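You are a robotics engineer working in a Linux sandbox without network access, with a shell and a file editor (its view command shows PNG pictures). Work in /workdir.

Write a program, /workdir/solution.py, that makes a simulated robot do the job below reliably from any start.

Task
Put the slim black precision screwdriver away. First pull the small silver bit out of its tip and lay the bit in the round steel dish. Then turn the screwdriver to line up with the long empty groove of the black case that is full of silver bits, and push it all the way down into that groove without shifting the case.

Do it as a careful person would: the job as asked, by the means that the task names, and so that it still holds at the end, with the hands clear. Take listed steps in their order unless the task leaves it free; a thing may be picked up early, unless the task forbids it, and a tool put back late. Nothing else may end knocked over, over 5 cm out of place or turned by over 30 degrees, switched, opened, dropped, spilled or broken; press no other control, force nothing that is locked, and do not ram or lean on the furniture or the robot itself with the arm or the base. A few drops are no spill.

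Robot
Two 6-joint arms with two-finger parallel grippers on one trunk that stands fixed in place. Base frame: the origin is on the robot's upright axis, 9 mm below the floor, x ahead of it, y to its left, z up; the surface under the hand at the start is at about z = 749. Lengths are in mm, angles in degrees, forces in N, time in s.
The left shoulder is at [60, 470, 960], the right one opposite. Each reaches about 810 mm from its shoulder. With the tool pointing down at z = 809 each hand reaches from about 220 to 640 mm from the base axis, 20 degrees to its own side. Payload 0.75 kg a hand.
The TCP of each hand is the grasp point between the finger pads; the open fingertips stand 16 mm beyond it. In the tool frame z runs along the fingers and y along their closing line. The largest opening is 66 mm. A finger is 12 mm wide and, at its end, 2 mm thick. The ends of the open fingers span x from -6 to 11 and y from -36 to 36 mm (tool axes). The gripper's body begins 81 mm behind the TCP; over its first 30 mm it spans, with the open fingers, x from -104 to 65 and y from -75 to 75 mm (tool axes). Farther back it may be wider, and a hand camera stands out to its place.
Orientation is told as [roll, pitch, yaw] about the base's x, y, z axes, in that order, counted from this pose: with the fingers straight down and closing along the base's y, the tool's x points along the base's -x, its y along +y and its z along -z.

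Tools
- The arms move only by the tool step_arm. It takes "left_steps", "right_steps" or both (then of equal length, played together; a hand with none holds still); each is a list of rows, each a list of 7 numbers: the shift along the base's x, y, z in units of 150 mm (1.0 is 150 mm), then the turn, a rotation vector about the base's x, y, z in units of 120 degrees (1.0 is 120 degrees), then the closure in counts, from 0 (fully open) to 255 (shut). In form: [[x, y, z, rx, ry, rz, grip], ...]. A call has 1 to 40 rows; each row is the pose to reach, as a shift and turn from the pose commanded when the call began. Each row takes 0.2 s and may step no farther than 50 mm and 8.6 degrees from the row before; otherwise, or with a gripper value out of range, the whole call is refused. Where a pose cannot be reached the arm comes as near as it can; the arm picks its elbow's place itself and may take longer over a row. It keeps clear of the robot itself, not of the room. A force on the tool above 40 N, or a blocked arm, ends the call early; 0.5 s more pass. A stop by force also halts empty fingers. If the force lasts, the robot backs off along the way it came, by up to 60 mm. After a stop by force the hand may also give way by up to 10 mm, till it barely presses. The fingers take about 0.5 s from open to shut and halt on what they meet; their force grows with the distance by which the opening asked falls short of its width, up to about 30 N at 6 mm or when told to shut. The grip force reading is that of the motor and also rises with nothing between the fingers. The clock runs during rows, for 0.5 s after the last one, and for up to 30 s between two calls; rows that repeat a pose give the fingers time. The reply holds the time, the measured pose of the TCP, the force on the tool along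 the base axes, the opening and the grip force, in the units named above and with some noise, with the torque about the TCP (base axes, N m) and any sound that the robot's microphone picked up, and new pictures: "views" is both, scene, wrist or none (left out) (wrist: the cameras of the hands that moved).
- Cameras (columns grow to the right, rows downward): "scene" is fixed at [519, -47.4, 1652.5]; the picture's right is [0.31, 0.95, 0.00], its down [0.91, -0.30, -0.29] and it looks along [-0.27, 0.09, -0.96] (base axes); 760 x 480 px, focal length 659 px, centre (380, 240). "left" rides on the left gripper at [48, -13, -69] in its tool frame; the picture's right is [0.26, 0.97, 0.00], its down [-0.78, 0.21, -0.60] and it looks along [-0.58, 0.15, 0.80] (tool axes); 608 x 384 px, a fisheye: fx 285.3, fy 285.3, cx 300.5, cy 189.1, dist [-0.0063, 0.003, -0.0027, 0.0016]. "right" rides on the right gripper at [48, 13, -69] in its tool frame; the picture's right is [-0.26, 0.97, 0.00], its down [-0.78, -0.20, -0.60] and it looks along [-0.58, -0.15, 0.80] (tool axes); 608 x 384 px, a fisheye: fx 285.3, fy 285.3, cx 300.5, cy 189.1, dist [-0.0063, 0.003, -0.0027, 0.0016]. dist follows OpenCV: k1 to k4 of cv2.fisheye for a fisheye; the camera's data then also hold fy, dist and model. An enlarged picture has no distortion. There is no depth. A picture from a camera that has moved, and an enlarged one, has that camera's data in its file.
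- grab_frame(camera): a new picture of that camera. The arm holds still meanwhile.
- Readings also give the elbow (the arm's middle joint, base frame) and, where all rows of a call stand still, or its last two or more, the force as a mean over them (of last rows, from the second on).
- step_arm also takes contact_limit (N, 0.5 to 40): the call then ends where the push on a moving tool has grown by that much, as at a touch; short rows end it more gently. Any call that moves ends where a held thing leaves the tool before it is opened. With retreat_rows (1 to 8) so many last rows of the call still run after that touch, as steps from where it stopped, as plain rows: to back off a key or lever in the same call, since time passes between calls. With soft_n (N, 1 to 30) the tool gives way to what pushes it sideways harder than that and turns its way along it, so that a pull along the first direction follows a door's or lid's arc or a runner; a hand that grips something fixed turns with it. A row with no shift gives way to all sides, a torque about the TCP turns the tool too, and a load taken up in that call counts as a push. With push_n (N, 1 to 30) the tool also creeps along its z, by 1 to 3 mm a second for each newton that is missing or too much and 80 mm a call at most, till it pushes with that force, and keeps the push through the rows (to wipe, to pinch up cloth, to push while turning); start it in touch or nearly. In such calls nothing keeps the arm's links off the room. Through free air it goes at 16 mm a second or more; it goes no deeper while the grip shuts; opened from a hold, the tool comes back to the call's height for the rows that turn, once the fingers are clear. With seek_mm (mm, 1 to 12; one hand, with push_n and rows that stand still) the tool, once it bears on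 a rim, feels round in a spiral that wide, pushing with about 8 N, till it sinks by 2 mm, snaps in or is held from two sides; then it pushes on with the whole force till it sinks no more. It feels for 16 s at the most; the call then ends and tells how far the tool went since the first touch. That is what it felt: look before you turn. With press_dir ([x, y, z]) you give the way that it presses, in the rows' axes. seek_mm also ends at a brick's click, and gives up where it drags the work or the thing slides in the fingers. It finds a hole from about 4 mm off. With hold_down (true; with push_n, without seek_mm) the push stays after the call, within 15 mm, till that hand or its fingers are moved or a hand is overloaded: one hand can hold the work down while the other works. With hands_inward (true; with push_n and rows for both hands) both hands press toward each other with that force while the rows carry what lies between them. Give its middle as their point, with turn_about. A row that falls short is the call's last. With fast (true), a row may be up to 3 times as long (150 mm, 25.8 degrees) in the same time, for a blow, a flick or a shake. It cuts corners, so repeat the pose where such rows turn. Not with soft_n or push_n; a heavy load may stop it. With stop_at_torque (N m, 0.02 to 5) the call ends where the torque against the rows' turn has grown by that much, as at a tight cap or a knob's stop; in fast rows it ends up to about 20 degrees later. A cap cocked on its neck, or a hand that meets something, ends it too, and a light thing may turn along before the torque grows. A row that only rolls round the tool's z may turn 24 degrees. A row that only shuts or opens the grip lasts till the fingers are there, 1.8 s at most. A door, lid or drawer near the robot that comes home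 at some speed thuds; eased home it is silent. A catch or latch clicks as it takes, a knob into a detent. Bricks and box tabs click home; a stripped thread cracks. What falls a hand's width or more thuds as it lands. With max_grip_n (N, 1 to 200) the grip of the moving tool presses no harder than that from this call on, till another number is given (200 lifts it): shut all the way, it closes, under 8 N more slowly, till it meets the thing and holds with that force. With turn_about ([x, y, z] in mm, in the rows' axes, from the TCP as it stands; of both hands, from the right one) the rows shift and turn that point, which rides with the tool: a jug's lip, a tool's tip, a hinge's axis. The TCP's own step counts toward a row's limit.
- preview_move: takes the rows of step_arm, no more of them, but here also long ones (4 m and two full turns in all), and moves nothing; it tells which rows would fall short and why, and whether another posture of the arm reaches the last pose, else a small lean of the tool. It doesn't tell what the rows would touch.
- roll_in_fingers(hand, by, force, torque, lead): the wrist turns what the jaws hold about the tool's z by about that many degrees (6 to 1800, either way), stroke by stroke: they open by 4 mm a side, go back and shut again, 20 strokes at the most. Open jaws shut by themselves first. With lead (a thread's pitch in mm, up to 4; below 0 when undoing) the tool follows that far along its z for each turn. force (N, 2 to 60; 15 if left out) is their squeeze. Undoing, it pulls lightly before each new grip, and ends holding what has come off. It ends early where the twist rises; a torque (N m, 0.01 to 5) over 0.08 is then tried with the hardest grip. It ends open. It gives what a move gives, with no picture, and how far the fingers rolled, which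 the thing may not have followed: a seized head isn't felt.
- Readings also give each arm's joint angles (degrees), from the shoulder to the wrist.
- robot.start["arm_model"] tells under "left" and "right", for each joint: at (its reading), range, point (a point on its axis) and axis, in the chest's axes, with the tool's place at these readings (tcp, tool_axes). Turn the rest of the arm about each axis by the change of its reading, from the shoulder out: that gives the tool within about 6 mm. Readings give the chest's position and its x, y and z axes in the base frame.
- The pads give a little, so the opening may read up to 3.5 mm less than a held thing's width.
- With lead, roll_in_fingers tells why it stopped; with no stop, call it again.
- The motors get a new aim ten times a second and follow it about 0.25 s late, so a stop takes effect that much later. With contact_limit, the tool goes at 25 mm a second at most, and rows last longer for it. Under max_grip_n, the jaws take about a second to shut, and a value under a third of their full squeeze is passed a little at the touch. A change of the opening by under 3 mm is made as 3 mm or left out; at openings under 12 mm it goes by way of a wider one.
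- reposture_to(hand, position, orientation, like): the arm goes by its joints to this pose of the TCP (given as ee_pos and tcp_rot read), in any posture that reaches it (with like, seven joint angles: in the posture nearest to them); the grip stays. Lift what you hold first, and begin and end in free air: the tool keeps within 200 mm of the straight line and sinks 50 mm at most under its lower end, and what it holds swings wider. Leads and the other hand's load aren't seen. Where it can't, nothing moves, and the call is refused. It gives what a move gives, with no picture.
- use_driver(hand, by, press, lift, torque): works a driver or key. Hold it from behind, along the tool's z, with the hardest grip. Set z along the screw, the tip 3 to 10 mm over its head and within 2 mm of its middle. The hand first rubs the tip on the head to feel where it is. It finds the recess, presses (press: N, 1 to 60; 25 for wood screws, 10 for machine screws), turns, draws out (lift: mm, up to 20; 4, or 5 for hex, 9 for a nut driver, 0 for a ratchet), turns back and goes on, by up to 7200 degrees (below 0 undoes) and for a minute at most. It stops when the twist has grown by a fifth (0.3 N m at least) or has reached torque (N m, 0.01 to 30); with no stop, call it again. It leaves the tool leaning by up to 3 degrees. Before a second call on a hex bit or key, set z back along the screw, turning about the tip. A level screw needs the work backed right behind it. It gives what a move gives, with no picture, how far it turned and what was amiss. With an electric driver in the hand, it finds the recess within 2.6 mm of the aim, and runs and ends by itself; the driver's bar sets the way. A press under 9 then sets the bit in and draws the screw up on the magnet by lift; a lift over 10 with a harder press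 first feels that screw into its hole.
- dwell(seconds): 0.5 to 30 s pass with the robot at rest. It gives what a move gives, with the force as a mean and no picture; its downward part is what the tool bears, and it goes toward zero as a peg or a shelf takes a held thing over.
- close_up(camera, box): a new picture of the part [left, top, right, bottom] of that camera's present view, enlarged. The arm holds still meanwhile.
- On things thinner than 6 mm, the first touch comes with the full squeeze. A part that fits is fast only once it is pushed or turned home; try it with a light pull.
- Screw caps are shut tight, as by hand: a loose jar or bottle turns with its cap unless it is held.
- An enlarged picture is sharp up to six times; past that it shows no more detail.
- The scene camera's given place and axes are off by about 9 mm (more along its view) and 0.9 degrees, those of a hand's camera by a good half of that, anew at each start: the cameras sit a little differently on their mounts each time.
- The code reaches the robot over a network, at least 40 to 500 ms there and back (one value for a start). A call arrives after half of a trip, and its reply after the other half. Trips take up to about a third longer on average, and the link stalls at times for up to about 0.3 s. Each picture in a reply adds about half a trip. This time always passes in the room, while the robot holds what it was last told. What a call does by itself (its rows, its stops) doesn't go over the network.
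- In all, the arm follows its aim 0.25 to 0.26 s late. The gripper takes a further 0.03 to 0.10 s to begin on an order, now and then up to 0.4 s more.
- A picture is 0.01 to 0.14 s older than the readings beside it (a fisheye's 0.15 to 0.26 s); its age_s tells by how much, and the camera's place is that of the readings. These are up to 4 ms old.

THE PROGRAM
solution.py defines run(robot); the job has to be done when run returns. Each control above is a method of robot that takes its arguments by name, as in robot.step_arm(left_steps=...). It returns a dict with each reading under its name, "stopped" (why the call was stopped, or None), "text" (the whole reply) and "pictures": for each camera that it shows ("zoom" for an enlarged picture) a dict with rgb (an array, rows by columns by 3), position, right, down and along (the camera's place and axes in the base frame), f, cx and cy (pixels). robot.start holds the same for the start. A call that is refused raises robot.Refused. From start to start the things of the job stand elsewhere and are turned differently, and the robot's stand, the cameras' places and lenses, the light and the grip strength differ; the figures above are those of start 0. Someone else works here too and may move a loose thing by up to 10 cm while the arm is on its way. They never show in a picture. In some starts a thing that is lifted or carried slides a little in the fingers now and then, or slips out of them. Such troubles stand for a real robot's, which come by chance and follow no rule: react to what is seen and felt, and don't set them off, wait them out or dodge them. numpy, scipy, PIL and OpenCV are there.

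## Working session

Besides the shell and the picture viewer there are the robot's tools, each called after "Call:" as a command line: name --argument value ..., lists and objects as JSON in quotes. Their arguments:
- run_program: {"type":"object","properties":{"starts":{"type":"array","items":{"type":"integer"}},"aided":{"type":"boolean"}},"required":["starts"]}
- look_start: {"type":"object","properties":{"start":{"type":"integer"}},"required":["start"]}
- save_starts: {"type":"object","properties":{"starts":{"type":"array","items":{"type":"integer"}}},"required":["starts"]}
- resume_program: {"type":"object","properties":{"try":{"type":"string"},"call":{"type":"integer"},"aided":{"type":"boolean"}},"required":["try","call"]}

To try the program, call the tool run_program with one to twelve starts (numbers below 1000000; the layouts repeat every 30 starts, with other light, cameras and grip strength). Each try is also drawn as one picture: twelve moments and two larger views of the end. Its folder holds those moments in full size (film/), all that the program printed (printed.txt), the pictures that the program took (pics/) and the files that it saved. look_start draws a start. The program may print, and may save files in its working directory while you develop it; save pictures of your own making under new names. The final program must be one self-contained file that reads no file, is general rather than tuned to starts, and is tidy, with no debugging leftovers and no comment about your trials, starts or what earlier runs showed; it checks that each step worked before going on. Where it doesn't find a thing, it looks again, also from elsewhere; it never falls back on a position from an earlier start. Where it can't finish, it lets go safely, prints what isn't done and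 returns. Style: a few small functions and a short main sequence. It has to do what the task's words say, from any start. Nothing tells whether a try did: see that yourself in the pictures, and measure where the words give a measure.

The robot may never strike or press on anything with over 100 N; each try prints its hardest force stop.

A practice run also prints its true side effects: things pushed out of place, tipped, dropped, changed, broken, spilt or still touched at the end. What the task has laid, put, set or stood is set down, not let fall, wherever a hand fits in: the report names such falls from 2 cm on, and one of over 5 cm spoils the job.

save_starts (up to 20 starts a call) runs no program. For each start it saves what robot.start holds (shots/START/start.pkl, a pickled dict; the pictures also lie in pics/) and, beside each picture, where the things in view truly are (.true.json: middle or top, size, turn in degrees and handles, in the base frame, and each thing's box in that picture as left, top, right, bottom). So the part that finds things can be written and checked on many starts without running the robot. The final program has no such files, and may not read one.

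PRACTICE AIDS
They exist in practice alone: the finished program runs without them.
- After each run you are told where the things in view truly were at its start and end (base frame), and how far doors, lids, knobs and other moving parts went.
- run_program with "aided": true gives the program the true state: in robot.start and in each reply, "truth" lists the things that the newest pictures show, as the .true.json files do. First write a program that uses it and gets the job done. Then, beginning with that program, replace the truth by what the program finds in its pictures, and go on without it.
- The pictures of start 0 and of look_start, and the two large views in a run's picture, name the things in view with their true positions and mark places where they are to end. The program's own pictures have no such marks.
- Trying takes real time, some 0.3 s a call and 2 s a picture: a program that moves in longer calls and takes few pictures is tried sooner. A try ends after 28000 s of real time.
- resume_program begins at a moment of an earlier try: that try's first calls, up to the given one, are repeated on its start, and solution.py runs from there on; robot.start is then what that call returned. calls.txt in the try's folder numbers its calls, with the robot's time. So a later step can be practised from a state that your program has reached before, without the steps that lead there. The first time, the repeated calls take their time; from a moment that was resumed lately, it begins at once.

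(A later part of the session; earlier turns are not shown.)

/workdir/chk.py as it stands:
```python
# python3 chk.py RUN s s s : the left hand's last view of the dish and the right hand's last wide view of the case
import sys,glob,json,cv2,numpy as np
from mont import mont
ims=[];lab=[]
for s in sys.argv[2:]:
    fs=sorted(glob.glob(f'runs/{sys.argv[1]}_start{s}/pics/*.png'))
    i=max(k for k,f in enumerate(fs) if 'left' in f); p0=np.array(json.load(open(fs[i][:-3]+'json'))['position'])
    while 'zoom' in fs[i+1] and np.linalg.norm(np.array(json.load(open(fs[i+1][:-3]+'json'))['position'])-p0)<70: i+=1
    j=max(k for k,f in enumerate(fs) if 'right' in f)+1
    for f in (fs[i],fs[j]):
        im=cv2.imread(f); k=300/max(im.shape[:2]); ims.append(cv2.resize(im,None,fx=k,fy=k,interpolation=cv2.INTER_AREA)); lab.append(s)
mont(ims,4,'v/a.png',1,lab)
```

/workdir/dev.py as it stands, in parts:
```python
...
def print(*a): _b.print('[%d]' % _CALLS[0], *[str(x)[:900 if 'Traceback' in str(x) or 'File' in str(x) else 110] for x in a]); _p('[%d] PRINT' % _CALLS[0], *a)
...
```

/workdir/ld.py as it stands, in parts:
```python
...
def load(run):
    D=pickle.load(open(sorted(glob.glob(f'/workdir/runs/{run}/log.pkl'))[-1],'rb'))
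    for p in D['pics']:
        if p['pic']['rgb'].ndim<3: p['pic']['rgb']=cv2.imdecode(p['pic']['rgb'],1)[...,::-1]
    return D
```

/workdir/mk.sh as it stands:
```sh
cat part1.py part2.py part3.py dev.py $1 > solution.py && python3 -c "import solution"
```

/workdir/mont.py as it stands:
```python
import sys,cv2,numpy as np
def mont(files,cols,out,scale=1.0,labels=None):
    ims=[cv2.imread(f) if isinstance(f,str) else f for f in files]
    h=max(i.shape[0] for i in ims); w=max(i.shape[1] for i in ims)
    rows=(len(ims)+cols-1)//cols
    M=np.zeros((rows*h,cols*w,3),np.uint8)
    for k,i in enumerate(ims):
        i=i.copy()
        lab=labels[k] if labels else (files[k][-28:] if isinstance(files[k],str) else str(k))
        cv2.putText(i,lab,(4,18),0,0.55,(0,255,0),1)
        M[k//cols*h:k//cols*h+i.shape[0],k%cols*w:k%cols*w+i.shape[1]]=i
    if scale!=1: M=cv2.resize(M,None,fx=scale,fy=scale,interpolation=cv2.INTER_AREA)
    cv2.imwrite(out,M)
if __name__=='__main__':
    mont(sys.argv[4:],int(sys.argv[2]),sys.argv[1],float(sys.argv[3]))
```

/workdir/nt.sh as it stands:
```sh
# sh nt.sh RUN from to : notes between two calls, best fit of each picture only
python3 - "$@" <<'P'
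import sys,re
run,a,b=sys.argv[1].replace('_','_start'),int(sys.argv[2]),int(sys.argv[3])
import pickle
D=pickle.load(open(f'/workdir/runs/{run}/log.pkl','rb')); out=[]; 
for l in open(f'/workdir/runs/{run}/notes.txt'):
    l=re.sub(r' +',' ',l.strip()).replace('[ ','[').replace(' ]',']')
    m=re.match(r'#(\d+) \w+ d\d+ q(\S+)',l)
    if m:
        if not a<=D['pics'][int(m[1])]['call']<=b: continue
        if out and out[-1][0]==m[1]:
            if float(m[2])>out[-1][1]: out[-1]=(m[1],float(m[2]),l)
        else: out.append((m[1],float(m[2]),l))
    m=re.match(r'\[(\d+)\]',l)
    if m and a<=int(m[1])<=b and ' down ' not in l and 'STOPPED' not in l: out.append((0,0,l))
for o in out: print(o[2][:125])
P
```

View /workdir/v/a.png

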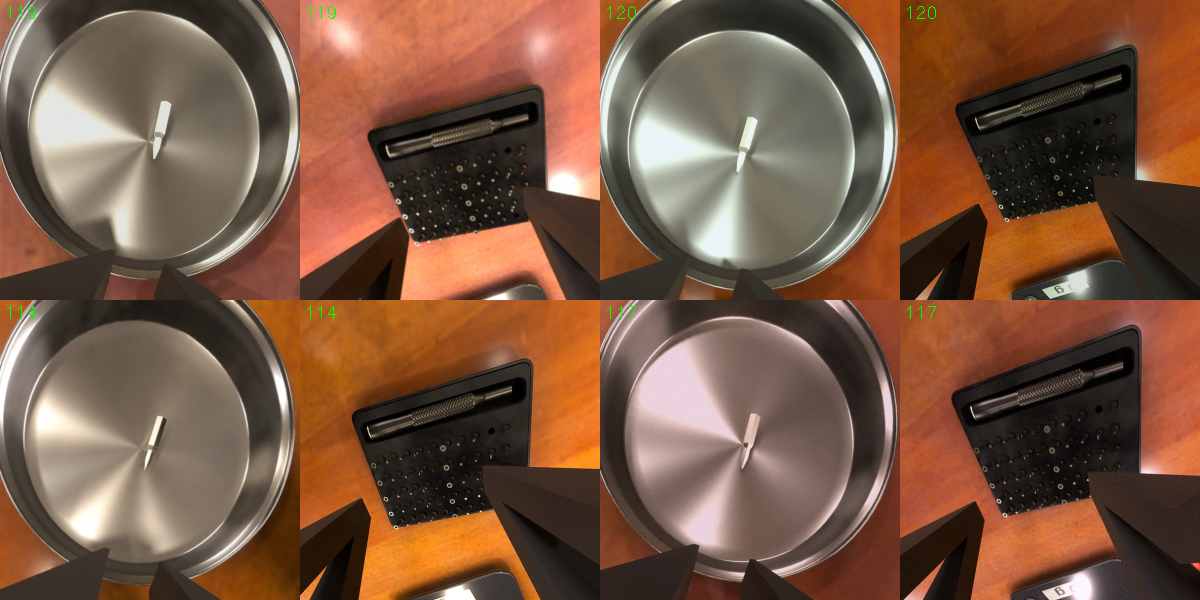

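Call:
run_program --starts '[123,124,125,126,127,128,129,130,131,132]'

```text
start 123: the program ran to its end; ended at 315 s after 240 calls; force stops 1, the hardest at 40 N; side effects: none; picture: runs/041_start123/film.png
truly, at the start (base frame, mm): precision screwdriver middle [503.0, 31.0, 736.0], turned 8.0 degrees; steel parts dish middle [357.0, 233.0, 745.0], turned -21.0 degrees; bit case groove top [416.0, -119.0, 737.0], turned 168.0 degrees; nut socket bit middle [426.0, -174.0, 751.0], turned 168.0 degrees; nut socket bit middle [440.0, -177.0, 751.0], turned 168.0 degrees; thick hex bit middle [428.0, -163.0, 751.0], turned 168.0 degrees; thin hex bit middle [431.0, -153.0, 751.0], turned 168.0 degrees; thick hex bit middle [443.0, -166.0, 751.0], turned 168.0 degrees; nut socket bit middle [454.0, -180.0, 751.0], turned 168.0 degrees; flat-tip bit middle [433.0, -142.0, 751.0], turned 168.0 degrees; thin hex bit middle [445.0, -156.0, 751.0], turned 168.0 degrees; pointed bit middle [435.0, -131.0, 751.0], turned 168.0 degrees; nut socket bit middle [438.0, -121.0, 751.0], turned 168.0 degrees; thick hex bit middle [457.0, -170.0, 751.0], turned 168.0 degrees; flat-tip bit middle [447.0, -145.0, 751.0], turned 168.0 degrees; nut socket bit middle [469.0, -183.0, 751.0], turned 168.0 degrees
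truly, at the end (base frame, mm): precision screwdriver middle [417.0, -115.0, 744.0], turned 168.0 degrees; steel parts dish middle [355.0, 234.0, 745.0], turned -21.0 degrees; bit case groove top [417.0, -119.0, 737.0], turned 168.0 degrees; cross-head bit middle [355.0, 227.0, 746.0], turned -13.0 degrees; motor driver board middle [586.0, 396.0, 736.0], turned 3.0 degrees; nut socket bit middle [426.0, -174.0, 751.0], turned 168.0 degrees; soldering iron stand middle [626.0, 488.0, 754.0], turned 3.0 degrees; nut socket bit middle [455.0, -180.0, 751.0], turned 168.0 degrees; nut socket bit middle [469.0, -183.0, 751.0], turned 168.0 degrees; thick hex bit middle [443.0, -166.0, 751.0], turned 168.0 degrees
truly, parts that move: charger start button slides from 0 (shut) to 2 (open) mm: -0 at the start, -0 to -0 on the way, -0 at the end; checker test button slides from 0 (shut) to 2 (open) mm: -0 at the start, -0 to -0 on the way, -0 at the end; kitchen scale tare button slides from 0 (shut) to 2 (open) mm: -0 at the start, -0 to -0 on the way, -0 at the end
pull_bit: the right arm was stopped: stopped in row 3 (right hand): the force on the tool passed its limit at 40 N (the readings are from after the stop); the commanded pose is now the measured one
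stow_driver: the screwdriver has shifted in the fingers

start 124: the program ran to its end; ended at 272 s after 210 calls; force stops 0; side effects: none; picture: runs/041_start124/film.png
truly, at the start (base frame, mm): precision screwdriver middle [459.0, -21.0, 753.0], turned 2.0 degrees; steel parts dish middle [404.0, 241.0, 761.0], turned 173.0 degrees; bit case groove top [358.0, -162.0, 753.0], turned 162.0 degrees; nut socket bit middle [416.0, -235.0, 768.0], turned 162.0 degrees; nut socket bit middle [402.0, -231.0, 768.0], turned 162.0 degrees; nut socket bit middle [389.0, -226.0, 768.0], turned 162.0 degrees; nut socket bit middle [375.0, -222.0, 767.0], turned 162.0 degrees; thick hex bit middle [420.0, -225.0, 768.0], turned 162.0 degrees; thick hex bit middle [406.0, -221.0, 768.0], turned 162.0 degrees; nut socket bit middle [361.0, -217.0, 768.0], turned 162.0 degrees; thick hex bit middle [392.0, -216.0, 768.0], turned 162.0 degrees; thin hex bit middle [423.0, -215.0, 768.0], turned 162.0 degrees; thin hex bit middle [409.0, -210.0, 768.0], turned 162.0 degrees; thick hex bit middle [378.0, -211.0, 768.0], turned 162.0 degrees; thin hex bit middle [396.0, -206.0, 768.0], turned 162.0 degrees; thin hex bit middle [382.0, -201.0, 768.0], turned 162.0 degrees
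truly, at the end (base frame, mm): precision screwdriver middle [358.0, -160.0, 760.0], turned 161.0 degrees; steel parts dish middle [402.0, 241.0, 761.0], turned 174.0 degrees; bit case groove top [358.0, -161.0, 753.0], turned 162.0 degrees; cross-head bit middle [403.0, 239.0, 762.0], turned 179.0 degrees; nut socket bit middle [361.0, -217.0, 768.0], turned 162.0 degrees; nut socket bit middle [375.0, -222.0, 767.0], turned 162.0 degrees; nut socket bit middle [389.0, -226.0, 767.0], turned 162.0 degrees; nut socket bit middle [403.0, -231.0, 767.0], turned 162.0 degrees; nut socket bit middle [416.0, -235.0, 767.0], turned 162.0 degrees; thick hex bit middle [365.0, -207.0, 768.0], turned 162.0 degrees; thick hex bit middle [379.0, -211.0, 768.0], turned 162.0 degrees; thick hex bit middle [392.0, -216.0, 768.0], turned 162.0 degrees; thick hex bit middle [406.0, -220.0, 768.0], turned 162.0 degrees; thick hex bit middle [420.0, -225.0, 768.0], turned 162.0 degrees; thin hex bit middle [368.0, -196.0, 768.0], turned 162.0 degrees; thin hex bit middle [382.0, -201.0, 768.0], turned 162.0 degrees
pull_bit: the right arm was stopped: stopped in row 4 (right hand): the held thing left the tool; the commanded pose is now the measured one
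pull_bit: the right arm was stopped: stopped in row 10 (right hand): the held thing left the tool; the commanded pose is now the measured one

start 125: the program ran to its end; ended at 194 s after 155 calls; force stops 0; side effects: none; picture: runs/041_start125/film.png
truly, at the start (base frame, mm): precision screwdriver middle [465.0, -5.0, 742.0], turned 0.0 degrees; steel parts dish middle [430.0, 117.0, 750.0], turned -116.0 degrees; bit case groove top [360.0, -142.0, 743.0], turned 160.0 degrees; kitchen scale tare button middle [546.0, -293.0, 755.0], slid to -0.0 (shut 0.0, open 2.0); nut socket bit middle [416.0, -217.0, 757.0], turned 160.0 degrees; nut socket bit middle [403.0, -212.0, 757.0], turned 160.0 degrees; thick hex bit middle [420.0, -207.0, 757.0], turned 160.0 degrees; nut socket bit middle [389.0, -207.0, 757.0], turned 160.0 degrees; thick hex bit middle [406.0, -202.0, 757.0], turned 160.0 degrees; thin hex bit middle [424.0, -197.0, 757.0], turned 160.0 degrees; nut socket bit middle [375.0, -203.0, 757.0], turned 160.0 degrees; thin hex bit middle [410.0, -192.0, 757.0], turned 160.0 degrees; thick hex bit middle [393.0, -197.0, 757.0], turned 160.0 degrees; flat-tip bit middle [427.0, -187.0, 757.0], turned 160.0 degrees; flat-tip bit middle [414.0, -182.0, 757.0], turned 160.0 degrees; pointed bit middle [431.0, -176.0, 757.0], turned 160.0 degrees
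truly, at the end (base frame, mm): precision screwdriver middle [359.0, -142.0, 749.0], turned 160.0 degrees; steel parts dish middle [429.0, 117.0, 750.0], turned -116.0 degrees; bit case groove top [360.0, -141.0, 743.0], turned 160.0 degrees; nut socket bit middle [362.0, -197.0, 757.0], turned 160.0 degrees; nut socket bit middle [376.0, -202.0, 757.0], turned 160.0 degrees; nut socket bit middle [389.0, -207.0, 757.0], turned 160.0 degrees; nut socket bit middle [403.0, -212.0, 757.0], turned 160.0 degrees; nut socket bit middle [416.0, -217.0, 757.0], turned 160.0 degrees; thick hex bit middle [379.0, -192.0, 757.0], turned 160.0 degrees; thick hex bit middle [393.0, -197.0, 757.0], turned 160.0 degrees; thick hex bit middle [407.0, -202.0, 757.0], turned 160.0 degrees; thick hex bit middle [420.0, -207.0, 757.0], turned 160.0 degrees; thin hex bit middle [369.0, -177.0, 757.0], turned 160.0 degrees; thin hex bit middle [383.0, -182.0, 757.0], turned 160.0 degrees; thin hex bit middle [397.0, -187.0, 757.0], turned 160.0 degrees; thin hex bit middle [410.0, -192.0, 757.0], turned 160.0 degrees
truly, parts that move: kitchen scale tare button slides from 0 (shut) to 2 (open) mm: -0 at the start, -0 to -0 on the way, -0 at the end; charger start button slides from 0 (shut) to 2 (open) mm: -0 at the start, -0 to -0 on the way, -0 at the end

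start 126: the program ran to its end; ended at 253 s after 178 calls; force stops 0; side effects: none; picture: runs/041_start126/film.png
truly, at the start (base frame, mm): precision screwdriver middle [489.0, 48.0, 743.0], turned 0.0 degrees; steel parts dish middle [389.0, 215.0, 751.0], turned -116.0 degrees; bit case groove top [383.0, -89.0, 744.0], turned 160.0 degrees; nut socket bit middle [386.0, -145.0, 758.0], turned 160.0 degrees; nut socket bit middle [399.0, -150.0, 758.0], turned 160.0 degrees; thick hex bit middle [389.0, -135.0, 758.0], turned 160.0 degrees; thin hex bit middle [393.0, -124.0, 758.0], turned 160.0 degrees; thick hex bit middle [403.0, -140.0, 758.0], turned 160.0 degrees; nut socket bit middle [413.0, -155.0, 758.0], turned 160.0 degrees; flat-tip bit middle [397.0, -114.0, 758.0], turned 160.0 degrees; thick hex bit middle [417.0, -145.0, 758.0], turned 160.0 degrees; nut socket bit middle [404.0, -94.0, 758.0], turned 160.0 degrees; flat-tip bit middle [410.0, -119.0, 758.0], turned 160.0 degrees; nut socket bit middle [427.0, -160.0, 758.0], turned 160.0 degrees; pointed bit middle [414.0, -109.0, 758.0], turned 160.0 degrees; nut socket bit middle [418.0, -99.0, 758.0], turned 160.0 degrees
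truly, at the end (base frame, mm): precision screwdriver middle [384.0, -91.0, 750.0], turned 70.0 degrees; steel parts dish middle [389.0, 215.0, 751.0], turned -116.0 degrees; bit case groove top [384.0, -89.0, 744.0], turned 160.0 degrees; cross-head bit middle [388.0, 211.0, 752.0], turned 175.0 degrees; pliers middle [607.0, -557.0, 744.0], turned 95.0 degrees; motor driver board middle [620.0, 398.0, 741.0], turned -5.0 degrees; nut socket bit middle [386.0, -145.0, 758.0], turned 160.0 degrees; nut socket bit middle [400.0, -150.0, 758.0], turned 160.0 degrees; nut socket bit middle [413.0, -155.0, 758.0], turned 160.0 degrees; nut socket bit middle [427.0, -160.0, 758.0], turned 160.0 degrees; nut socket bit middle [440.0, -165.0, 758.0], turned 160.0 degrees
truly, parts that move: checker test button slides from 0 (shut) to 2 (open) mm: -0 at the start, -0 to -0 on the way, -0 at the end; charger start button slides from 0 (shut) to 2 (open) mm: -0 at the start, -0 to -0 on the way, -0 at the end; kitchen scale tare button slides from 0 (shut) to 2 (open) mm: -0 at the start, -0 to -0 on the way, -0 at the end

start 127: the program ran to its end; ended at 324 s after 198 calls; force stops 1, the hardest at 40 N; side effects: none; picture: runs/041_start127/film.png
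truly, at the start (base frame, mm): precision screwdriver middle [464.0, 27.0, 753.0], turned 2.0 degrees; steel parts dish middle [454.0, 287.0, 762.0], turned 119.0 degrees; bit case groove top [364.0, -114.0, 754.0], turned 162.0 degrees; nut socket bit middle [368.0, -169.0, 768.0], turned 162.0 degrees; nut socket bit middle [382.0, -174.0, 768.0], turned 162.0 degrees; nut socket bit middle [395.0, -178.0, 768.0], turned 162.0 degrees; nut socket bit middle [409.0, -183.0, 768.0], turned 162.0 degrees; thick hex bit middle [371.0, -159.0, 768.0], turned 162.0 degrees; thick hex bit middle [385.0, -163.0, 768.0], turned 162.0 degrees; thick hex bit middle [399.0, -168.0, 768.0], turned 162.0 degrees; nut socket bit middle [423.0, -187.0, 768.0], turned 162.0 degrees; thin hex bit middle [374.0, -149.0, 768.0], turned 162.0 degrees; thin hex bit middle [388.0, -153.0, 768.0], turned 162.0 degrees; thick hex bit middle [413.0, -172.0, 768.0], turned 162.0 degrees; thin hex bit middle [402.0, -157.0, 768.0], turned 162.0 degrees; thick hex bit middle [426.0, -177.0, 768.0], turned 162.0 degrees
truly, at the end (base frame, mm): precision screwdriver middle [364.0, -114.0, 760.0], turned 73.0 degrees; steel parts dish middle [454.0, 287.0, 762.0], turned 119.0 degrees; bit case groove top [364.0, -113.0, 754.0], turned 162.0 degrees; cross-head bit middle [457.0, 282.0, 762.0], turned 0.0 degrees; brass tip cleaner middle [581.0, 642.0, 760.0], turned -3.0 degrees; nut socket bit middle [368.0, -169.0, 768.0], turned 162.0 degrees; nut socket bit middle [382.0, -174.0, 768.0], turned 162.0 degrees; nut socket bit middle [395.0, -178.0, 768.0], turned 162.0 degrees; nut socket bit middle [409.0, -183.0, 768.0], turned 162.0 degrees; motor driver board middle [583.0,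 382.0, 752.0], turned -3.0 degrees; nut socket bit middle [423.0, -187.0, 768.0], turned 162.0 degrees; pliers middle [604.0, -573.0, 755.0], turned 97.0 degrees; thick hex bit middle [371.0, -159.0, 768.0], turned 162.0 degrees; thick hex bit middle [385.0, -163.0, 768.0], turned 162.0 degrees; solder reel middle [606.0, 577.0, 757.0], turned 17.0 degrees; thick hex bit middle [399.0, -168.0, 768.0], turned 162.0 degrees
truly, parts that move: checker test button slides from 0 (shut) to 2 (open) mm: -0 at the start, -0 to -0 on the way, -0 at the end; charger start button slides from 0 (shut) to 2 (open) mm: -0 at the start, -0 to -0 on the way, -0 at the end
lay_bit: the left arm was stopped: stopped in row 3 (left hand): the force on the tool passed its limit at 40 N (the readings are from after the stop); the commanded pose is now the measured one

start 128: the program ran to its end; ended at 165 s after 128 calls; force stops 0; side effects: none; picture: runs/041_start128/film.png
truly, at the start (base frame, mm): precision screwdriver middle [455.0, -10.0, 747.0], turned -2.0 degrees; steel parts dish middle [373.0, 168.0, 755.0], turned -87.0 degrees; bit case groove top [345.0, -143.0, 747.0], turned 158.0 degrees; nut socket bit middle [399.0, -220.0, 762.0], turned 158.0 degrees; nut socket bit middle [386.0, -215.0, 762.0], turned 158.0 degrees; thick hex bit middle [403.0, -210.0, 762.0], turned 158.0 degrees; nut socket bit middle [373.0, -210.0, 762.0], turned 158.0 degrees; thin hex bit middle [408.0, -200.0, 762.0], turned 158.0 degrees; thick hex bit middle [390.0, -205.0, 762.0], turned 158.0 degrees; thin hex bit middle [394.0, -195.0, 762.0], turned 158.0 degrees; flat-tip bit middle [412.0, -190.0, 762.0], turned 158.0 degrees; thick hex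 bit middle [377.0, -199.0, 762.0], turned 158.0 degrees; nut socket bit middle [359.0, -204.0, 761.0], turned 158.0 degrees; pointed bit middle [416.0, -180.0, 762.0], turned 158.0 degrees; flat-tip bit middle [398.0, -185.0, 762.0], turned 158.0 degrees; nut socket bit middle [420.0, -170.0, 762.0], turned 158.0 degrees
truly, at the end (base frame, mm): precision screwdriver middle [344.0, -141.0, 754.0], turned 158.0 degrees; steel parts dish middle [373.0, 168.0, 755.0], turned -87.0 degrees; bit case groove top [346.0, -143.0, 747.0], turned 158.0 degrees; nut socket bit middle [373.0, -209.0, 761.0], turned 158.0 degrees; nut socket bit middle [386.0, -215.0, 762.0], turned 158.0 degrees; nut socket bit middle [359.0, -204.0, 761.0], turned 158.0 degrees; nut socket bit middle [400.0, -220.0, 762.0], turned 158.0 degrees; nut socket bit middle [346.0, -198.0, 762.0], turned 158.0 degrees; thick hex bit middle [377.0, -199.0, 762.0], turned 158.0 degrees; thick hex bit middle [390.0, -204.0, 762.0], turned 158.0 degrees; thick hex bit middle [363.0, -194.0, 762.0], turned 158.0 degrees; thick hex bit middle [404.0, -210.0, 762.0], turned 158.0 degrees; pliers middle [553.0, -618.0, 748.0], turned 93.0 degrees; kitchen scale tare button middle [527.0, -300.0, 760.0], slid to -0.0 (shut 0.0, open 2.0); thin hex bit middle [381.0, -189.0, 762.0], turned 158.0 degrees; thin hex bit middle [394.0, -194.0, 762.0], turned 158.0 degrees
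truly, parts that move: kitchen scale tare button slides from 0 (shut) to 2 (open) mm: -0 at the start, -0 to -0 on the way, -0 at the end

start 129: the program ran to its end; ended at 385 s after 246 calls; force stops 0; side effects: none; picture: runs/041_start129/film.png
truly, at the start (base frame, mm): precision screwdriver middle [471.0, 29.0, 737.0], turned 1.0 degrees; steel parts dish middle [467.0, 279.0, 746.0], turned -95.0 degrees; bit case groove top [369.0, -110.0, 738.0], turned 161.0 degrees; nut socket bit middle [386.0, -171.0, 752.0], turned 161.0 degrees; nut socket bit middle [372.0, -166.0, 752.0], turned 161.0 degrees; nut socket bit middle [399.0, -175.0, 752.0], turned 161.0 degrees; nut socket bit middle [413.0, -180.0, 752.0], turned 161.0 degrees; thick hex bit middle [389.0, -160.0, 752.0], turned 161.0 degrees; thick hex bit middle [375.0, -156.0, 752.0], turned 161.0 degrees; thick hex bit middle [403.0, -165.0, 752.0], turned 161.0 degrees; nut socket bit middle [427.0, -185.0, 752.0], turned 161.0 degrees; thin hex bit middle [393.0, -150.0, 752.0], turned 161.0 degrees; thin hex bit middle [379.0, -145.0, 752.0], turned 161.0 degrees; thick hex bit middle [417.0, -170.0, 752.0], turned 161.0 degrees; thin hex bit middle [406.0, -155.0, 752.0], turned 161.0 degrees; thin hex bit middle [420.0, -159.0, 752.0], turned 161.0 degrees
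truly, at the end (base frame, mm): precision screwdriver middle [370.0, -111.0, 744.0], turned -19.0 degrees; steel parts dish middle [465.0, 279.0, 746.0], turned -94.0 degrees; bit case groove top [369.0, -110.0, 738.0], turned 161.0 degrees; cross-head bit middle [470.0, 275.0, 747.0], turned 1.0 degrees; motor driver board middle [596.0, 382.0, 737.0], turned -4.0 degrees; nut socket bit middle [372.0, -165.0, 752.0], turned 161.0 degrees; nut socket bit middle [386.0, -170.0, 752.0], turned 161.0 degrees; nut socket bit middle [400.0, -175.0, 752.0], turned 161.0 degrees; nut socket bit middle [414.0, -180.0, 752.0], turned 161.0 degrees; pliers middle [601.0, -573.0, 739.0], turned 96.0 degrees; nut socket bit middle [427.0, -184.0, 752.0], turned 161.0 degrees; thick hex bit middle [390.0, -160.0, 752.0], turned 161.0 degrees; thick hex bit middle [403.0, -164.0, 752.0], turned 161.0 degrees; thick hex bit middle [417.0, -169.0, 752.0], turned 161.0 degrees; thick hex bit middle [431.0, -174.0, 752.0], turned 161.0 degrees; thin hex bit middle [393.0, -149.0, 752.0], turned 161.0 degrees
truly, parts that move: charger start button slides from 0 (shut) to 2 (open) mm: -0 at the start, -0 to -0 on the way, -0 at the end; checker test button slides from 0 (shut) to 2 (open) mm: -0 at the start, -0 to -0 on the way, -0 at the end
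pull_bit: the right arm was stopped: stopped in row 4 (right hand): the held thing left the tool; the commanded pose is now the measured one
pull_bit: the right arm was stopped: stopped in row 4 (right hand): the held thing left the tool; the commanded pose is now the measured one

start 130: the program ran to its end; ended at 283 s after 188 calls; force stops 0; side effects: none; picture: runs/041_start130/film.png
truly, at the start (base frame, mm): precision screwdriver middle [483.0, -18.0, 746.0], turned 2.0 degrees; steel parts dish middle [383.0, 155.0, 755.0], turned -125.0 degrees; bit case groove top [381.0, -158.0, 747.0], turned 162.0 degrees; nut socket bit middle [385.0, -214.0, 761.0], turned 162.0 degrees; nut socket bit middle [399.0, -218.0, 761.0], turned 162.0 degrees; thick hex bit middle [388.0, -203.0, 761.0], turned 162.0 degrees; nut socket bit middle [413.0, -223.0, 761.0], turned 162.0 degrees; thick hex bit middle [402.0, -208.0, 761.0], turned 162.0 degrees; thin hex bit middle [392.0, -193.0, 761.0], turned 162.0 degrees; nut socket bit middle [426.0, -227.0, 761.0], turned 162.0 degrees; thin hex bit middle [406.0, -198.0, 761.0], turned 162.0 degrees; thick hex bit middle [416.0, -213.0, 761.0], turned 162.0 degrees; flat-tip bit middle [395.0, -183.0, 761.0], turned 162.0 degrees; flat-tip bit middle [409.0, -187.0, 761.0], turned 162.0 degrees; thin hex bit middle [419.0, -202.0, 761.0], turned 162.0 degrees; pointed bit middle [399.0, -172.0, 761.0], turned 162.0 degrees
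truly, at the end (base frame, mm): precision screwdriver middle [380.0, -158.0, 753.0], turned 161.0 degrees; steel parts dish middle [382.0, 155.0, 755.0], turned -125.0 degrees; bit case groove top [381.0, -158.0, 747.0], turned 162.0 degrees; nut socket bit middle [385.0, -214.0, 761.0], turned 162.0 degrees; nut socket bit middle [399.0, -218.0, 761.0], turned 162.0 degrees; nut socket bit middle [413.0, -223.0, 761.0], turned 162.0 degrees; nut socket bit middle [426.0, -227.0, 761.0], turned 162.0 degrees; nut socket bit middle [440.0, -232.0, 761.0], turned 162.0 degrees; thick hex bit middle [389.0, -203.0, 761.0], turned 162.0 degrees; thick hex bit middle [402.0, -208.0, 761.0], turned 162.0 degrees; thick hex bit middle [416.0, -213.0, 761.0], turned 162.0 degrees; thick hex bit middle [430.0, -217.0, 761.0], turned 162.0 degrees; thick hex bit middle [444.0, -222.0, 761.0], turned 162.0 degrees; thin hex bit middle [392.0, -193.0, 761.0], turned 162.0 degrees; thin hex bit middle [406.0, -198.0, 761.0], turned 162.0 degrees; thin hex bit middle [419.0, -202.0, 761.0], turned 162.0 degrees
truly, parts that move: checker test button slides from 0 (shut) to 2 (open) mm: -0 at the start, -0 to -0 on the way, -0 at the end; charger start button slides from 0 (shut) to 2 (open) mm: -0 at the start, -0 to -0 on the way, -0 at the end; kitchen scale tare button slides from 0 (shut) to 2 (open) mm: -0 at the start, -0 to -0 on the way, -0 at the end

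start 131: the program ran to its end; ended at 202 s after 143 calls; force stops 0; side effects: none; picture: runs/041_start131/film.png
truly, at the start (base frame, mm): precision screwdriver middle [442.0, 27.0, 751.0], turned 2.0 degrees; steel parts dish middle [381.0, 211.0, 759.0], turned 103.0 degrees; bit case groove top [341.0, -113.0, 752.0], turned 162.0 degrees; nut socket bit middle [372.0, -178.0, 766.0], turned 162.0 degrees; nut socket bit middle [386.0, -182.0, 766.0], turned 162.0 degrees; nut socket bit middle [359.0, -173.0, 766.0], turned 162.0 degrees; nut socket bit middle [345.0, -169.0, 766.0], turned 162.0 degrees; nut socket bit middle [400.0, -187.0, 766.0], turned 162.0 degrees; thick hex bit middle [362.0, -163.0, 766.0], turned 162.0 degrees; nut socket bit middle [389.0, -126.0, 766.0], turned 162.0 degrees; nut socket bit middle [376.0, -122.0, 766.0], turned 162.0 degrees; nut socket bit middle [403.0, -131.0, 766.0], turned 162.0 degrees; nut socket bit middle [362.0, -117.0, 766.0], turned 162.0 degrees; nut socket bit middle [417.0, -135.0, 766.0], turned 162.0 degrees; bit case middle [375.0, -124.0, 755.0], turned 162.0 degrees; kitchen scale tare button middle [532.0, -258.0, 764.0], slid to -0.0 (shut 0.0, open 2.0)
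truly, at the end (base frame, mm): precision screwdriver middle [342.0, -112.0, 758.0], turned 72.0 degrees; steel parts dish middle [380.0, 211.0, 759.0], turned 103.0 degrees; bit case groove top [341.0, -113.0, 752.0], turned 162.0 degrees; cross-head bit middle [380.0, 206.0, 760.0], turned -16.0 degrees; motor driver board middle [563.0, 381.0, 750.0], turned -3.0 degrees; nut socket bit middle [359.0, -173.0, 766.0], turned 162.0 degrees; nut socket bit middle [345.0, -168.0, 766.0], turned 162.0 degrees; nut socket bit middle [373.0, -177.0, 766.0], turned 162.0 degrees; nut socket bit middle [386.0, -182.0, 766.0], turned 162.0 degrees; nut socket bit middle [400.0, -187.0, 766.0], turned 162.0 degrees; pliers middle [578.0, -574.0, 753.0], turned 97.0 degrees; thick hex bit middle [362.0, -163.0, 766.0], turned 162.0 degrees; thick hex bit middle [376.0, -167.0, 766.0], turned 162.0 degrees; thick hex bit middle [390.0, -172.0, 766.0], turned 162.0 degrees; thick hex bit middle [404.0, -176.0, 766.0], turned 162.0 degrees; thin hex bit middle [366.0, -152.0, 766.0], turned 162.0 degrees
truly, parts that move: kitchen scale tare button slides from 0 (shut) to 2 (open) mm: -0 at the start, -0 to -0 on the way, -0 at the end; checker test button slides from 0 (shut) to 2 (open) mm: -0 at the start, -0 to -0 on the way, -0 at the end; charger start button slides from 0 (shut) to 2 (open) mm: -0 at the start, -0 to -0 on the way, -0 at the end

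start 132: the program ran to its end; ended at 330 s after 250 calls; force stops 0; side effects: none; picture: runs/041_start132/film.png
truly, at the start (base frame, mm): precision screwdriver middle [495.0, 3.0, 754.0], turned 1.0 degrees; steel parts dish middle [386.0, 207.0, 762.0], turned 128.0 degrees; bit case groove top [391.0, -136.0, 755.0], turned 161.0 degrees; nut socket bit middle [421.0, -201.0, 769.0], turned 161.0 degrees; nut socket bit middle [435.0, -206.0, 769.0], turned 161.0 degrees; nut socket bit middle [407.0, -196.0, 769.0], turned 161.0 degrees; nut socket bit middle [448.0, -210.0, 769.0], turned 161.0 degrees; nut socket bit middle [394.0, -191.0, 769.0], turned 161.0 degrees; thick hex bit middle [425.0, -191.0, 769.0], turned 161.0 degrees; thick hex bit middle [438.0, -195.0, 769.0], turned 161.0 degrees; thick hex bit middle [411.0, -186.0, 769.0], turned 161.0 degrees; thick hex bit middle [452.0, -200.0, 769.0], turned 161.0 degrees; thick hex bit middle [397.0, -181.0, 769.0], turned 161.0 degrees; thin hex bit middle [428.0, -180.0, 769.0], turned 161.0 degrees; thin hex bit middle [442.0, -185.0, 769.0], turned 161.0 degrees; thin hex bit middle [415.0, -176.0, 769.0], turned 161.0 degrees
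truly, at the end (base frame, mm): precision screwdriver middle [390.0, -134.0, 761.0], turned 160.0 degrees; steel parts dish middle [386.0, 207.0, 762.0], turned 128.0 degrees; bit case groove top [391.0, -135.0, 755.0], turned 161.0 degrees; cross-head bit middle [384.0, 205.0, 763.0], turned 174.0 degrees; nut socket bit middle [394.0, -191.0, 769.0], turned 161.0 degrees; nut socket bit middle [408.0, -196.0, 769.0], turned 161.0 degrees; nut socket bit middle [421.0, -201.0, 769.0], turned 161.0 degrees; nut socket bit middle [435.0, -205.0, 769.0], turned 161.0 degrees; nut socket bit middle [449.0, -210.0, 769.0], turned 161.0 degrees; thick hex bit middle [397.0, -181.0, 769.0], turned 161.0 degrees; thick hex bit middle [411.0, -186.0, 769.0], turned 161.0 degrees; thick hex bit middle [425.0, -190.0, 769.0], turned 161.0 degrees; thick hex bit middle [439.0, -195.0, 769.0], turned 161.0 degrees; thick hex bit middle [452.0, -200.0, 769.0], turned 161.0 degrees; thin hex bit middle [401.0, -170.0, 769.0], turned 161.0 degrees; thin hex bit middle [415.0, -175.0, 769.0], turned 161.0 degrees
truly, parts that move: kitchen scale tare button slides from 0 (shut) to 2 (open) mm: -0 at the start, -0 to -0 on the way, -0 at the end
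pull_bit: the left arm was stopped: stopped in row 4 (left hand): the held thing left the tool; the commanded pose is now the measured one
pull_bit: the right arm was stopped: stopped in row 4 (right hand): the held thing left the tool; the commanded pose is now the measured one
```

```bash
cd /workdir && for s in 123 127; do echo == $s; grep -vE "^[0-9]+ [0-9.]+ s (step_arm|close_up|grab_frame)$" runs/041_start$s/calls.txt | cut -c1-200; n=$(grep dwell runs/041_start$s/calls.txt | head -1 | cut -d' ' -f1); sed -n "$((n-22)),$((n+1))p" runs/041_start$s/calls.txt | tr '\n' ';'; echo; done; python3 chk.py 041 125 128 130 127; sh mk.sh
```

```text
== 123
89 122.1 s dwell
188 249.2 s dwell
67 87.5 s step_arm;68 88.9 s step_arm;69 90.1 s step_arm;70 91.9 s step_arm;71 93.7 s step_arm;72 97.5 s step_arm;73 99.3 s step_arm;74 103.9 s step_arm;75 105.1 s step_arm;76 105.2 s grab_frame;77 106.3 s close_up;78 108.9 s step_arm;79 110.7 s step_arm;80 110.8 s close_up;81 112.7 s step_arm;82 113.8 s step_arm;83 115.0 s step_arm;84 115.1 s close_up;85 117.0 s step_arm;86 118.2 s step_arm;87 119.4 s step_arm;88 120.5 s step_arm;89 122.1 s dwell;90 124.1 s step_arm;
== 127
114 193.1 s dwell
92 158.6 s close_up;93 160.7 s step_arm;94 162.2 s step_arm;95 162.6 s close_up;96 164.8 s step_arm;97 165.2 s close_up;98 167.9 s step_arm;99 171.2 s step_arm;100 171.6 s close_up;101 175.3 s step_arm;102 175.7 s grab_frame;103 176.3 s close_up;104 178.6 s step_arm;105 180.1 s step_arm;106 181.6 s step_arm;107 183.1 s step_arm;108 184.6 s step_arm;109 186.1 s step_arm;110 187.6 s step_arm;111 189.1 s step_arm;112 189.5 s close_up;113 191.2 s step_arm;114 193.1 s dwell;115 194.8 s step_arm;
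```

View /workdir/v/a.png

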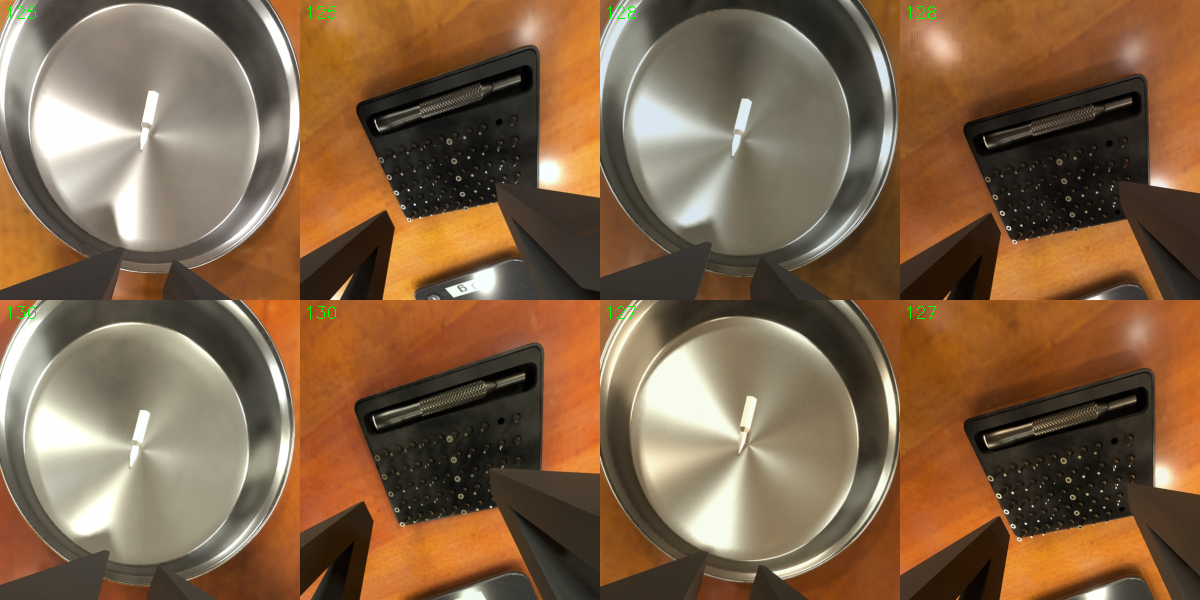

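Call:
run_program --starts '[123,127]'

```text
start 123: the program ran to its end; ended at 419 s after 306 calls; force stops 0; side effects: none; picture: runs/042_start123/film.png
truly, at the start (base frame, mm): precision screwdriver middle [503.0, 31.0, 736.0], turned 8.0 degrees; steel parts dish middle [357.0, 233.0, 745.0], turned -21.0 degrees; bit case groove top [416.0, -119.0, 737.0], turned 168.0 degrees; nut socket bit middle [426.0, -174.0, 751.0], turned 168.0 degrees; nut socket bit middle [440.0, -177.0, 751.0], turned 168.0 degrees; thick hex bit middle [428.0, -163.0, 751.0], turned 168.0 degrees; thin hex bit middle [431.0, -153.0, 751.0], turned 168.0 degrees; thick hex bit middle [443.0, -166.0, 751.0], turned 168.0 degrees; nut socket bit middle [454.0, -180.0, 751.0], turned 168.0 degrees; flat-tip bit middle [433.0, -142.0, 751.0], turned 168.0 degrees; thin hex bit middle [445.0, -156.0, 751.0], turned 168.0 degrees; pointed bit middle [435.0, -131.0, 751.0], turned 168.0 degrees; nut socket bit middle [438.0, -121.0, 751.0], turned 168.0 degrees; thick hex bit middle [457.0, -170.0, 751.0], turned 168.0 degrees; flat-tip bit middle [447.0, -145.0, 751.0], turned 168.0 degrees; nut socket bit middle [469.0, -183.0, 751.0], turned 168.0 degrees
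truly, at the end (base frame, mm): precision screwdriver middle [417.0, -117.0, 743.0], turned -12.0 degrees; steel parts dish middle [357.0, 233.0, 745.0], turned -21.0 degrees; bit case groove top [417.0, -119.0, 737.0], turned 168.0 degrees; cross-head bit middle [353.0, 230.0, 746.0], turned 166.0 degrees; motor driver board middle [586.0, 396.0, 736.0], turned 3.0 degrees; nut socket bit middle [426.0, -174.0, 751.0], turned 168.0 degrees; nut socket bit middle [441.0, -177.0, 751.0], turned 168.0 degrees; nut socket bit middle [455.0, -180.0, 751.0], turned 168.0 degrees; soldering iron stand middle [626.0, 488.0, 754.0], turned 3.0 degrees; nut socket bit middle [469.0, -183.0, 751.0], turned 168.0 degrees; thick hex bit middle [443.0, -166.0, 751.0], turned 168.0 degrees; nut socket bit middle [483.0, -186.0, 751.0], turned 168.0 degrees; thick hex bit middle [457.0, -169.0, 751.0], turned 168.0 degrees; thin hex bit middle [431.0, -153.0, 751.0], turned 168.0 degrees
truly, parts that move: charger start button slides from 0 (shut) to 2 (open) mm: -0 at the start, -0 to -0 on the way, -0 at the end; checker test button slides from 0 (shut) to 2 (open) mm: -0 at the start, -0 to -0 on the way, -0 at the end; kitchen scale tare button slides from 0 (shut) to 2 (open) mm: -0 at the start, -0 to -0 on the way, -0 at the end
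[79] pull_bit: the screwdriver is no longer where the right hand saw it
[157] stow_driver: the right arm was stopped: stopped in row 9 (right hand): the held thing left the tool; the comma
[213] stow_driver: the screwdriver is no longer where the right hand saw it

start 127: the program ran to its end; ended at 331 s after 203 calls; force stops 1, the hardest at 52 N; side effects: none; picture: runs/042_start127/film.png
truly, at the start (base frame, mm): precision screwdriver middle [464.0, 27.0, 753.0], turned 2.0 degrees; steel parts dish middle [454.0, 287.0, 762.0], turned 119.0 degrees; bit case groove top [364.0, -114.0, 754.0], turned 162.0 degrees; nut socket bit middle [368.0, -169.0, 768.0], turned 162.0 degrees; nut socket bit middle [382.0, -174.0, 768.0], turned 162.0 degrees; nut socket bit middle [395.0, -178.0, 768.0], turned 162.0 degrees; nut socket bit middle [409.0, -183.0, 768.0], turned 162.0 degrees; thick hex bit middle [371.0, -159.0, 768.0], turned 162.0 degrees; thick hex bit middle [385.0, -163.0, 768.0], turned 162.0 degrees; thick hex bit middle [399.0, -168.0, 768.0], turned 162.0 degrees; nut socket bit middle [423.0, -187.0, 768.0], turned 162.0 degrees; thin hex bit middle [374.0, -149.0, 768.0], turned 162.0 degrees; thin hex bit middle [388.0, -153.0, 768.0], turned 162.0 degrees; thick hex bit middle [413.0, -172.0, 768.0], turned 162.0 degrees; thin hex bit middle [402.0, -157.0, 768.0], turned 162.0 degrees; thick hex bit middle [426.0, -177.0, 768.0], turned 162.0 degrees
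truly, at the end (base frame, mm): precision screwdriver middle [363.0, -114.0, 760.0], turned 161.0 degrees; steel parts dish middle [455.0, 288.0, 762.0], turned 122.0 degrees; bit case groove top [364.0, -113.0, 754.0], turned 162.0 degrees; cross-head bit middle [455.0, 283.0, 762.0], turned -178.0 degrees; brass tip cleaner middle [581.0, 642.0, 760.0], turned -3.0 degrees; nut socket bit middle [368.0, -169.0, 768.0], turned 162.0 degrees; nut socket bit middle [382.0, -173.0, 768.0], turned 162.0 degrees; nut socket bit middle [396.0, -178.0, 768.0], turned 162.0 degrees; nut socket bit middle [409.0, -182.0, 768.0], turned 162.0 degrees; nut socket bit middle [423.0, -187.0, 768.0], turned 162.0 degrees; motor driver board middle [583.0, 382.0, 752.0], turned -3.0 degrees; thick hex bit middle [371.0, -159.0, 768.0], turned 162.0 degrees; thick hex bit middle [385.0, -163.0, 768.0], turned 162.0 degrees; pliers middle [604.0, -573.0, 755.0], turned 97.0 degrees; thick hex bit middle [399.0, -168.0, 768.0], turned 162.0 degrees; thick hex bit middle [413.0, -172.0, 768.0], turned 162.0 degrees
truly, parts that move: checker test button slides from 0 (shut) to 2 (open) mm: -0 at the start, -0 to -0 on the way, -0 at the end; charger start button slides from 0 (shut) to 2 (open) mm: -0 at the start, -0 to -0 on the way, -0 at the end
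[124] lay_bit: the left arm was stopped: stopped in row 3 (left hand): the force on the tool passed its limit at 52
```

```bash
cd /workdir && sh nt.sh 042_127 105 145; cat > fr.py <<'P'
import sys,pickle,numpy as np
np.set_printoptions(precision=1,suppress=True,linewidth=170)
D=pickle.load(open('runs/%s/log.pkl'%sys.argv[1].replace('_','_start'),'rb')); h=sys.argv[2]
for e in D['log']:
    if 'call' in e and int(sys.argv[3])<=e['call']<=int(sys.argv[4]) and h+'_ee_pos' in e['r']:
        r=e['r']; rows=e['kw'].get(h+'_steps')
        print(e['call'],np.array(r[h+'_ee_pos']),np.array(r[h+'_tcp_rot']),'F',np.array(r[h+'_wrist_force']), None if rows is None else np.array(rows[-1][:3])*150)
P
python3 fr.py 042_127 left 108 142
```

```text
[108] at pinch [58.8 0.4 -5.3] want [58.5 0. -4.5]
[109] pinched 3.1
[110] SOUND heard: pop
[111] pulled 3.1 [86.9 0.5 -4.4]
[111] == done pull_bit
#33 dish d12 q1.00 [465. 293.7 713.5] [-0.2 16.1 -16.5] [0.2 -0.1 -0.]
#34 dish d9 q0.84 [459.3 291.3 715.8] [-5.7 -2.3 -3.2] [0.4 -1.1 0.]
[124] PRINT lay_bit: the left arm was stopped: stopped in row 3 (left hand): the force on the tool passed its limit at 52 N (
#37 dish d12 q1.00 [464.5 298.3 754.3] [-26.2 -6.7 16.4] [-0.6 -0. -0.1]
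#38 dish d6 q0.97 [464.1 296.7 755.2] [-0.4 -1.6 1.] [0.5 -0.4 -0.1]
[143] in dish 3.1 [-0.4 0.2 -2.]
109 [362.5 119.1 830.9] [-0.2 47.5 79.4] F [ 2.9 -2.7  0.7] [-1.3  1.7 -2. ]
110 [370.2 146.6 836.5] [-0.9 48.  79. ] F [11.2 -7.8 -9.6] [ 6.2 28.2  8.7]
112 [435.4 320.1 829.7] [-1.  30.4 91.8] F [-2.4  0.  -8.2] [ 72.2 174.9  -5.8]
115 [462.8 319.  778.1] [-0.2 30.4 92.9] F [-14.8   2.2  15. ] [ 18.8   1.3 -72.9]
116 [462.8 319.1 778. ] [-0.3 30.1 93.1] F [ 8.3 -2.9 15.4] [-8.6  2.5 -5.9]
117 [462.7 319.3 778. ] [-0.7 30.1 92.9] F [11.5 -3.6 15.6] [-1.5  1.8 -1.9]
118 [461.9 319.7 777.9] [-0.6 29.8 92.2] F [-7.9 -2.8 19.1] [ 0.5  0.7 -1. ]
119 [462.  319.8 777.8] [-0.6 29.9 92.3] F [ 8.6 -4.8 21.8] [-2.8  1.5 -3.1]
120 [462.  319.8 777.7] [-0.6 29.9 92.3] F [ 8.5 -3.7 22.9] [-0.7  0.4 -1.4]
121 [462.  320.  777.7] [-0.7 30.  92.3] F [10.5 -5.4 24.9] [-0.9  0.7 -1.5]
122 [462.  320.1 777.6] [-0.5 30.  92.8] F [ 8.3 -5.5 24.9] [-1.6  0.5 -1.4]
124 [467.  315.6 778.6] [-1.9 30.3 92.5] F [ 7.  -2.1 -1.4] [  5.7 -27.3 -20.5]
125 [466.5 316.6 778.4] [-1.5 30.3 93. ] F [ 7.4 -3.6 -0.7] None
126 [463.2 320.2 815.5] [-0.4 29.8 93.4] F [-2.9 -0.7 -8.9] [ 5.2  0.2 50. ]
127 [454.6 340.1 785.8] [ 0.4 30.2 97.2] F [ 5.5 -1.9  6. ] [-18.5  24.6 -51.3]
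131 [461.8 330.  814.8] [-0.8 30.2 96. ] F [-3.   0.9 -9.5] [ 16.  -16.4  51.8]
132 [456.9 325.1 816.3] [ 0.2 30.5 96.3] F [14.3 -0.4 -7.8] [-9.7 -3.4 -3.9]
133 [457.7 326.2 810.4] [ 0.3 30.5 96.8] F [-1.3  0.4  4.2] [ -0.6   3.4 -17.7]
134 [458.2 327.3 815.9] [ 0.  30.2 96.7] F [ 1.6  0.2 -9.3] [ 7.2 -1.3 20.4]
135 [458.  326.5 816.2] [-0.2 30.4 96.1] F [-8.   0.5  3.6] [ -7.3   0.2 -15.5]
137 [463.6 300.9 792.3] [-0.7 30.1 95.7] F [-11.2   3.7   5.9] [  9.8 -26.7 -21.8]
138 [464.3 301.6 790. ] [-0.3 30.1 96.8] F [-4.9  1.9  4.7] [-2.3  2.9 -4.4]
139 [462.7 302.3 787.3] [-0.5 30.  96.5] F [1.8 0.2 4.9] [-5.3  0.1 -4.9]
140 [460.9 302.4 784.1] [-0.3 29.9 96.4] F [ 2.4 -1.7  5.5] [-0.9  1.6 -3. ]
141 [460.5 302.5 781.4] [-0.3 29.9 96.4] F [ 4.6 -1.1  6.5] [-1.3  0.5 -3. ]
142 [459.6 303.2 778.6] [-0.4 29.9 96.3] F [ 3.8 -1.   4.8] [-1.3  0.5 -3. ]
```

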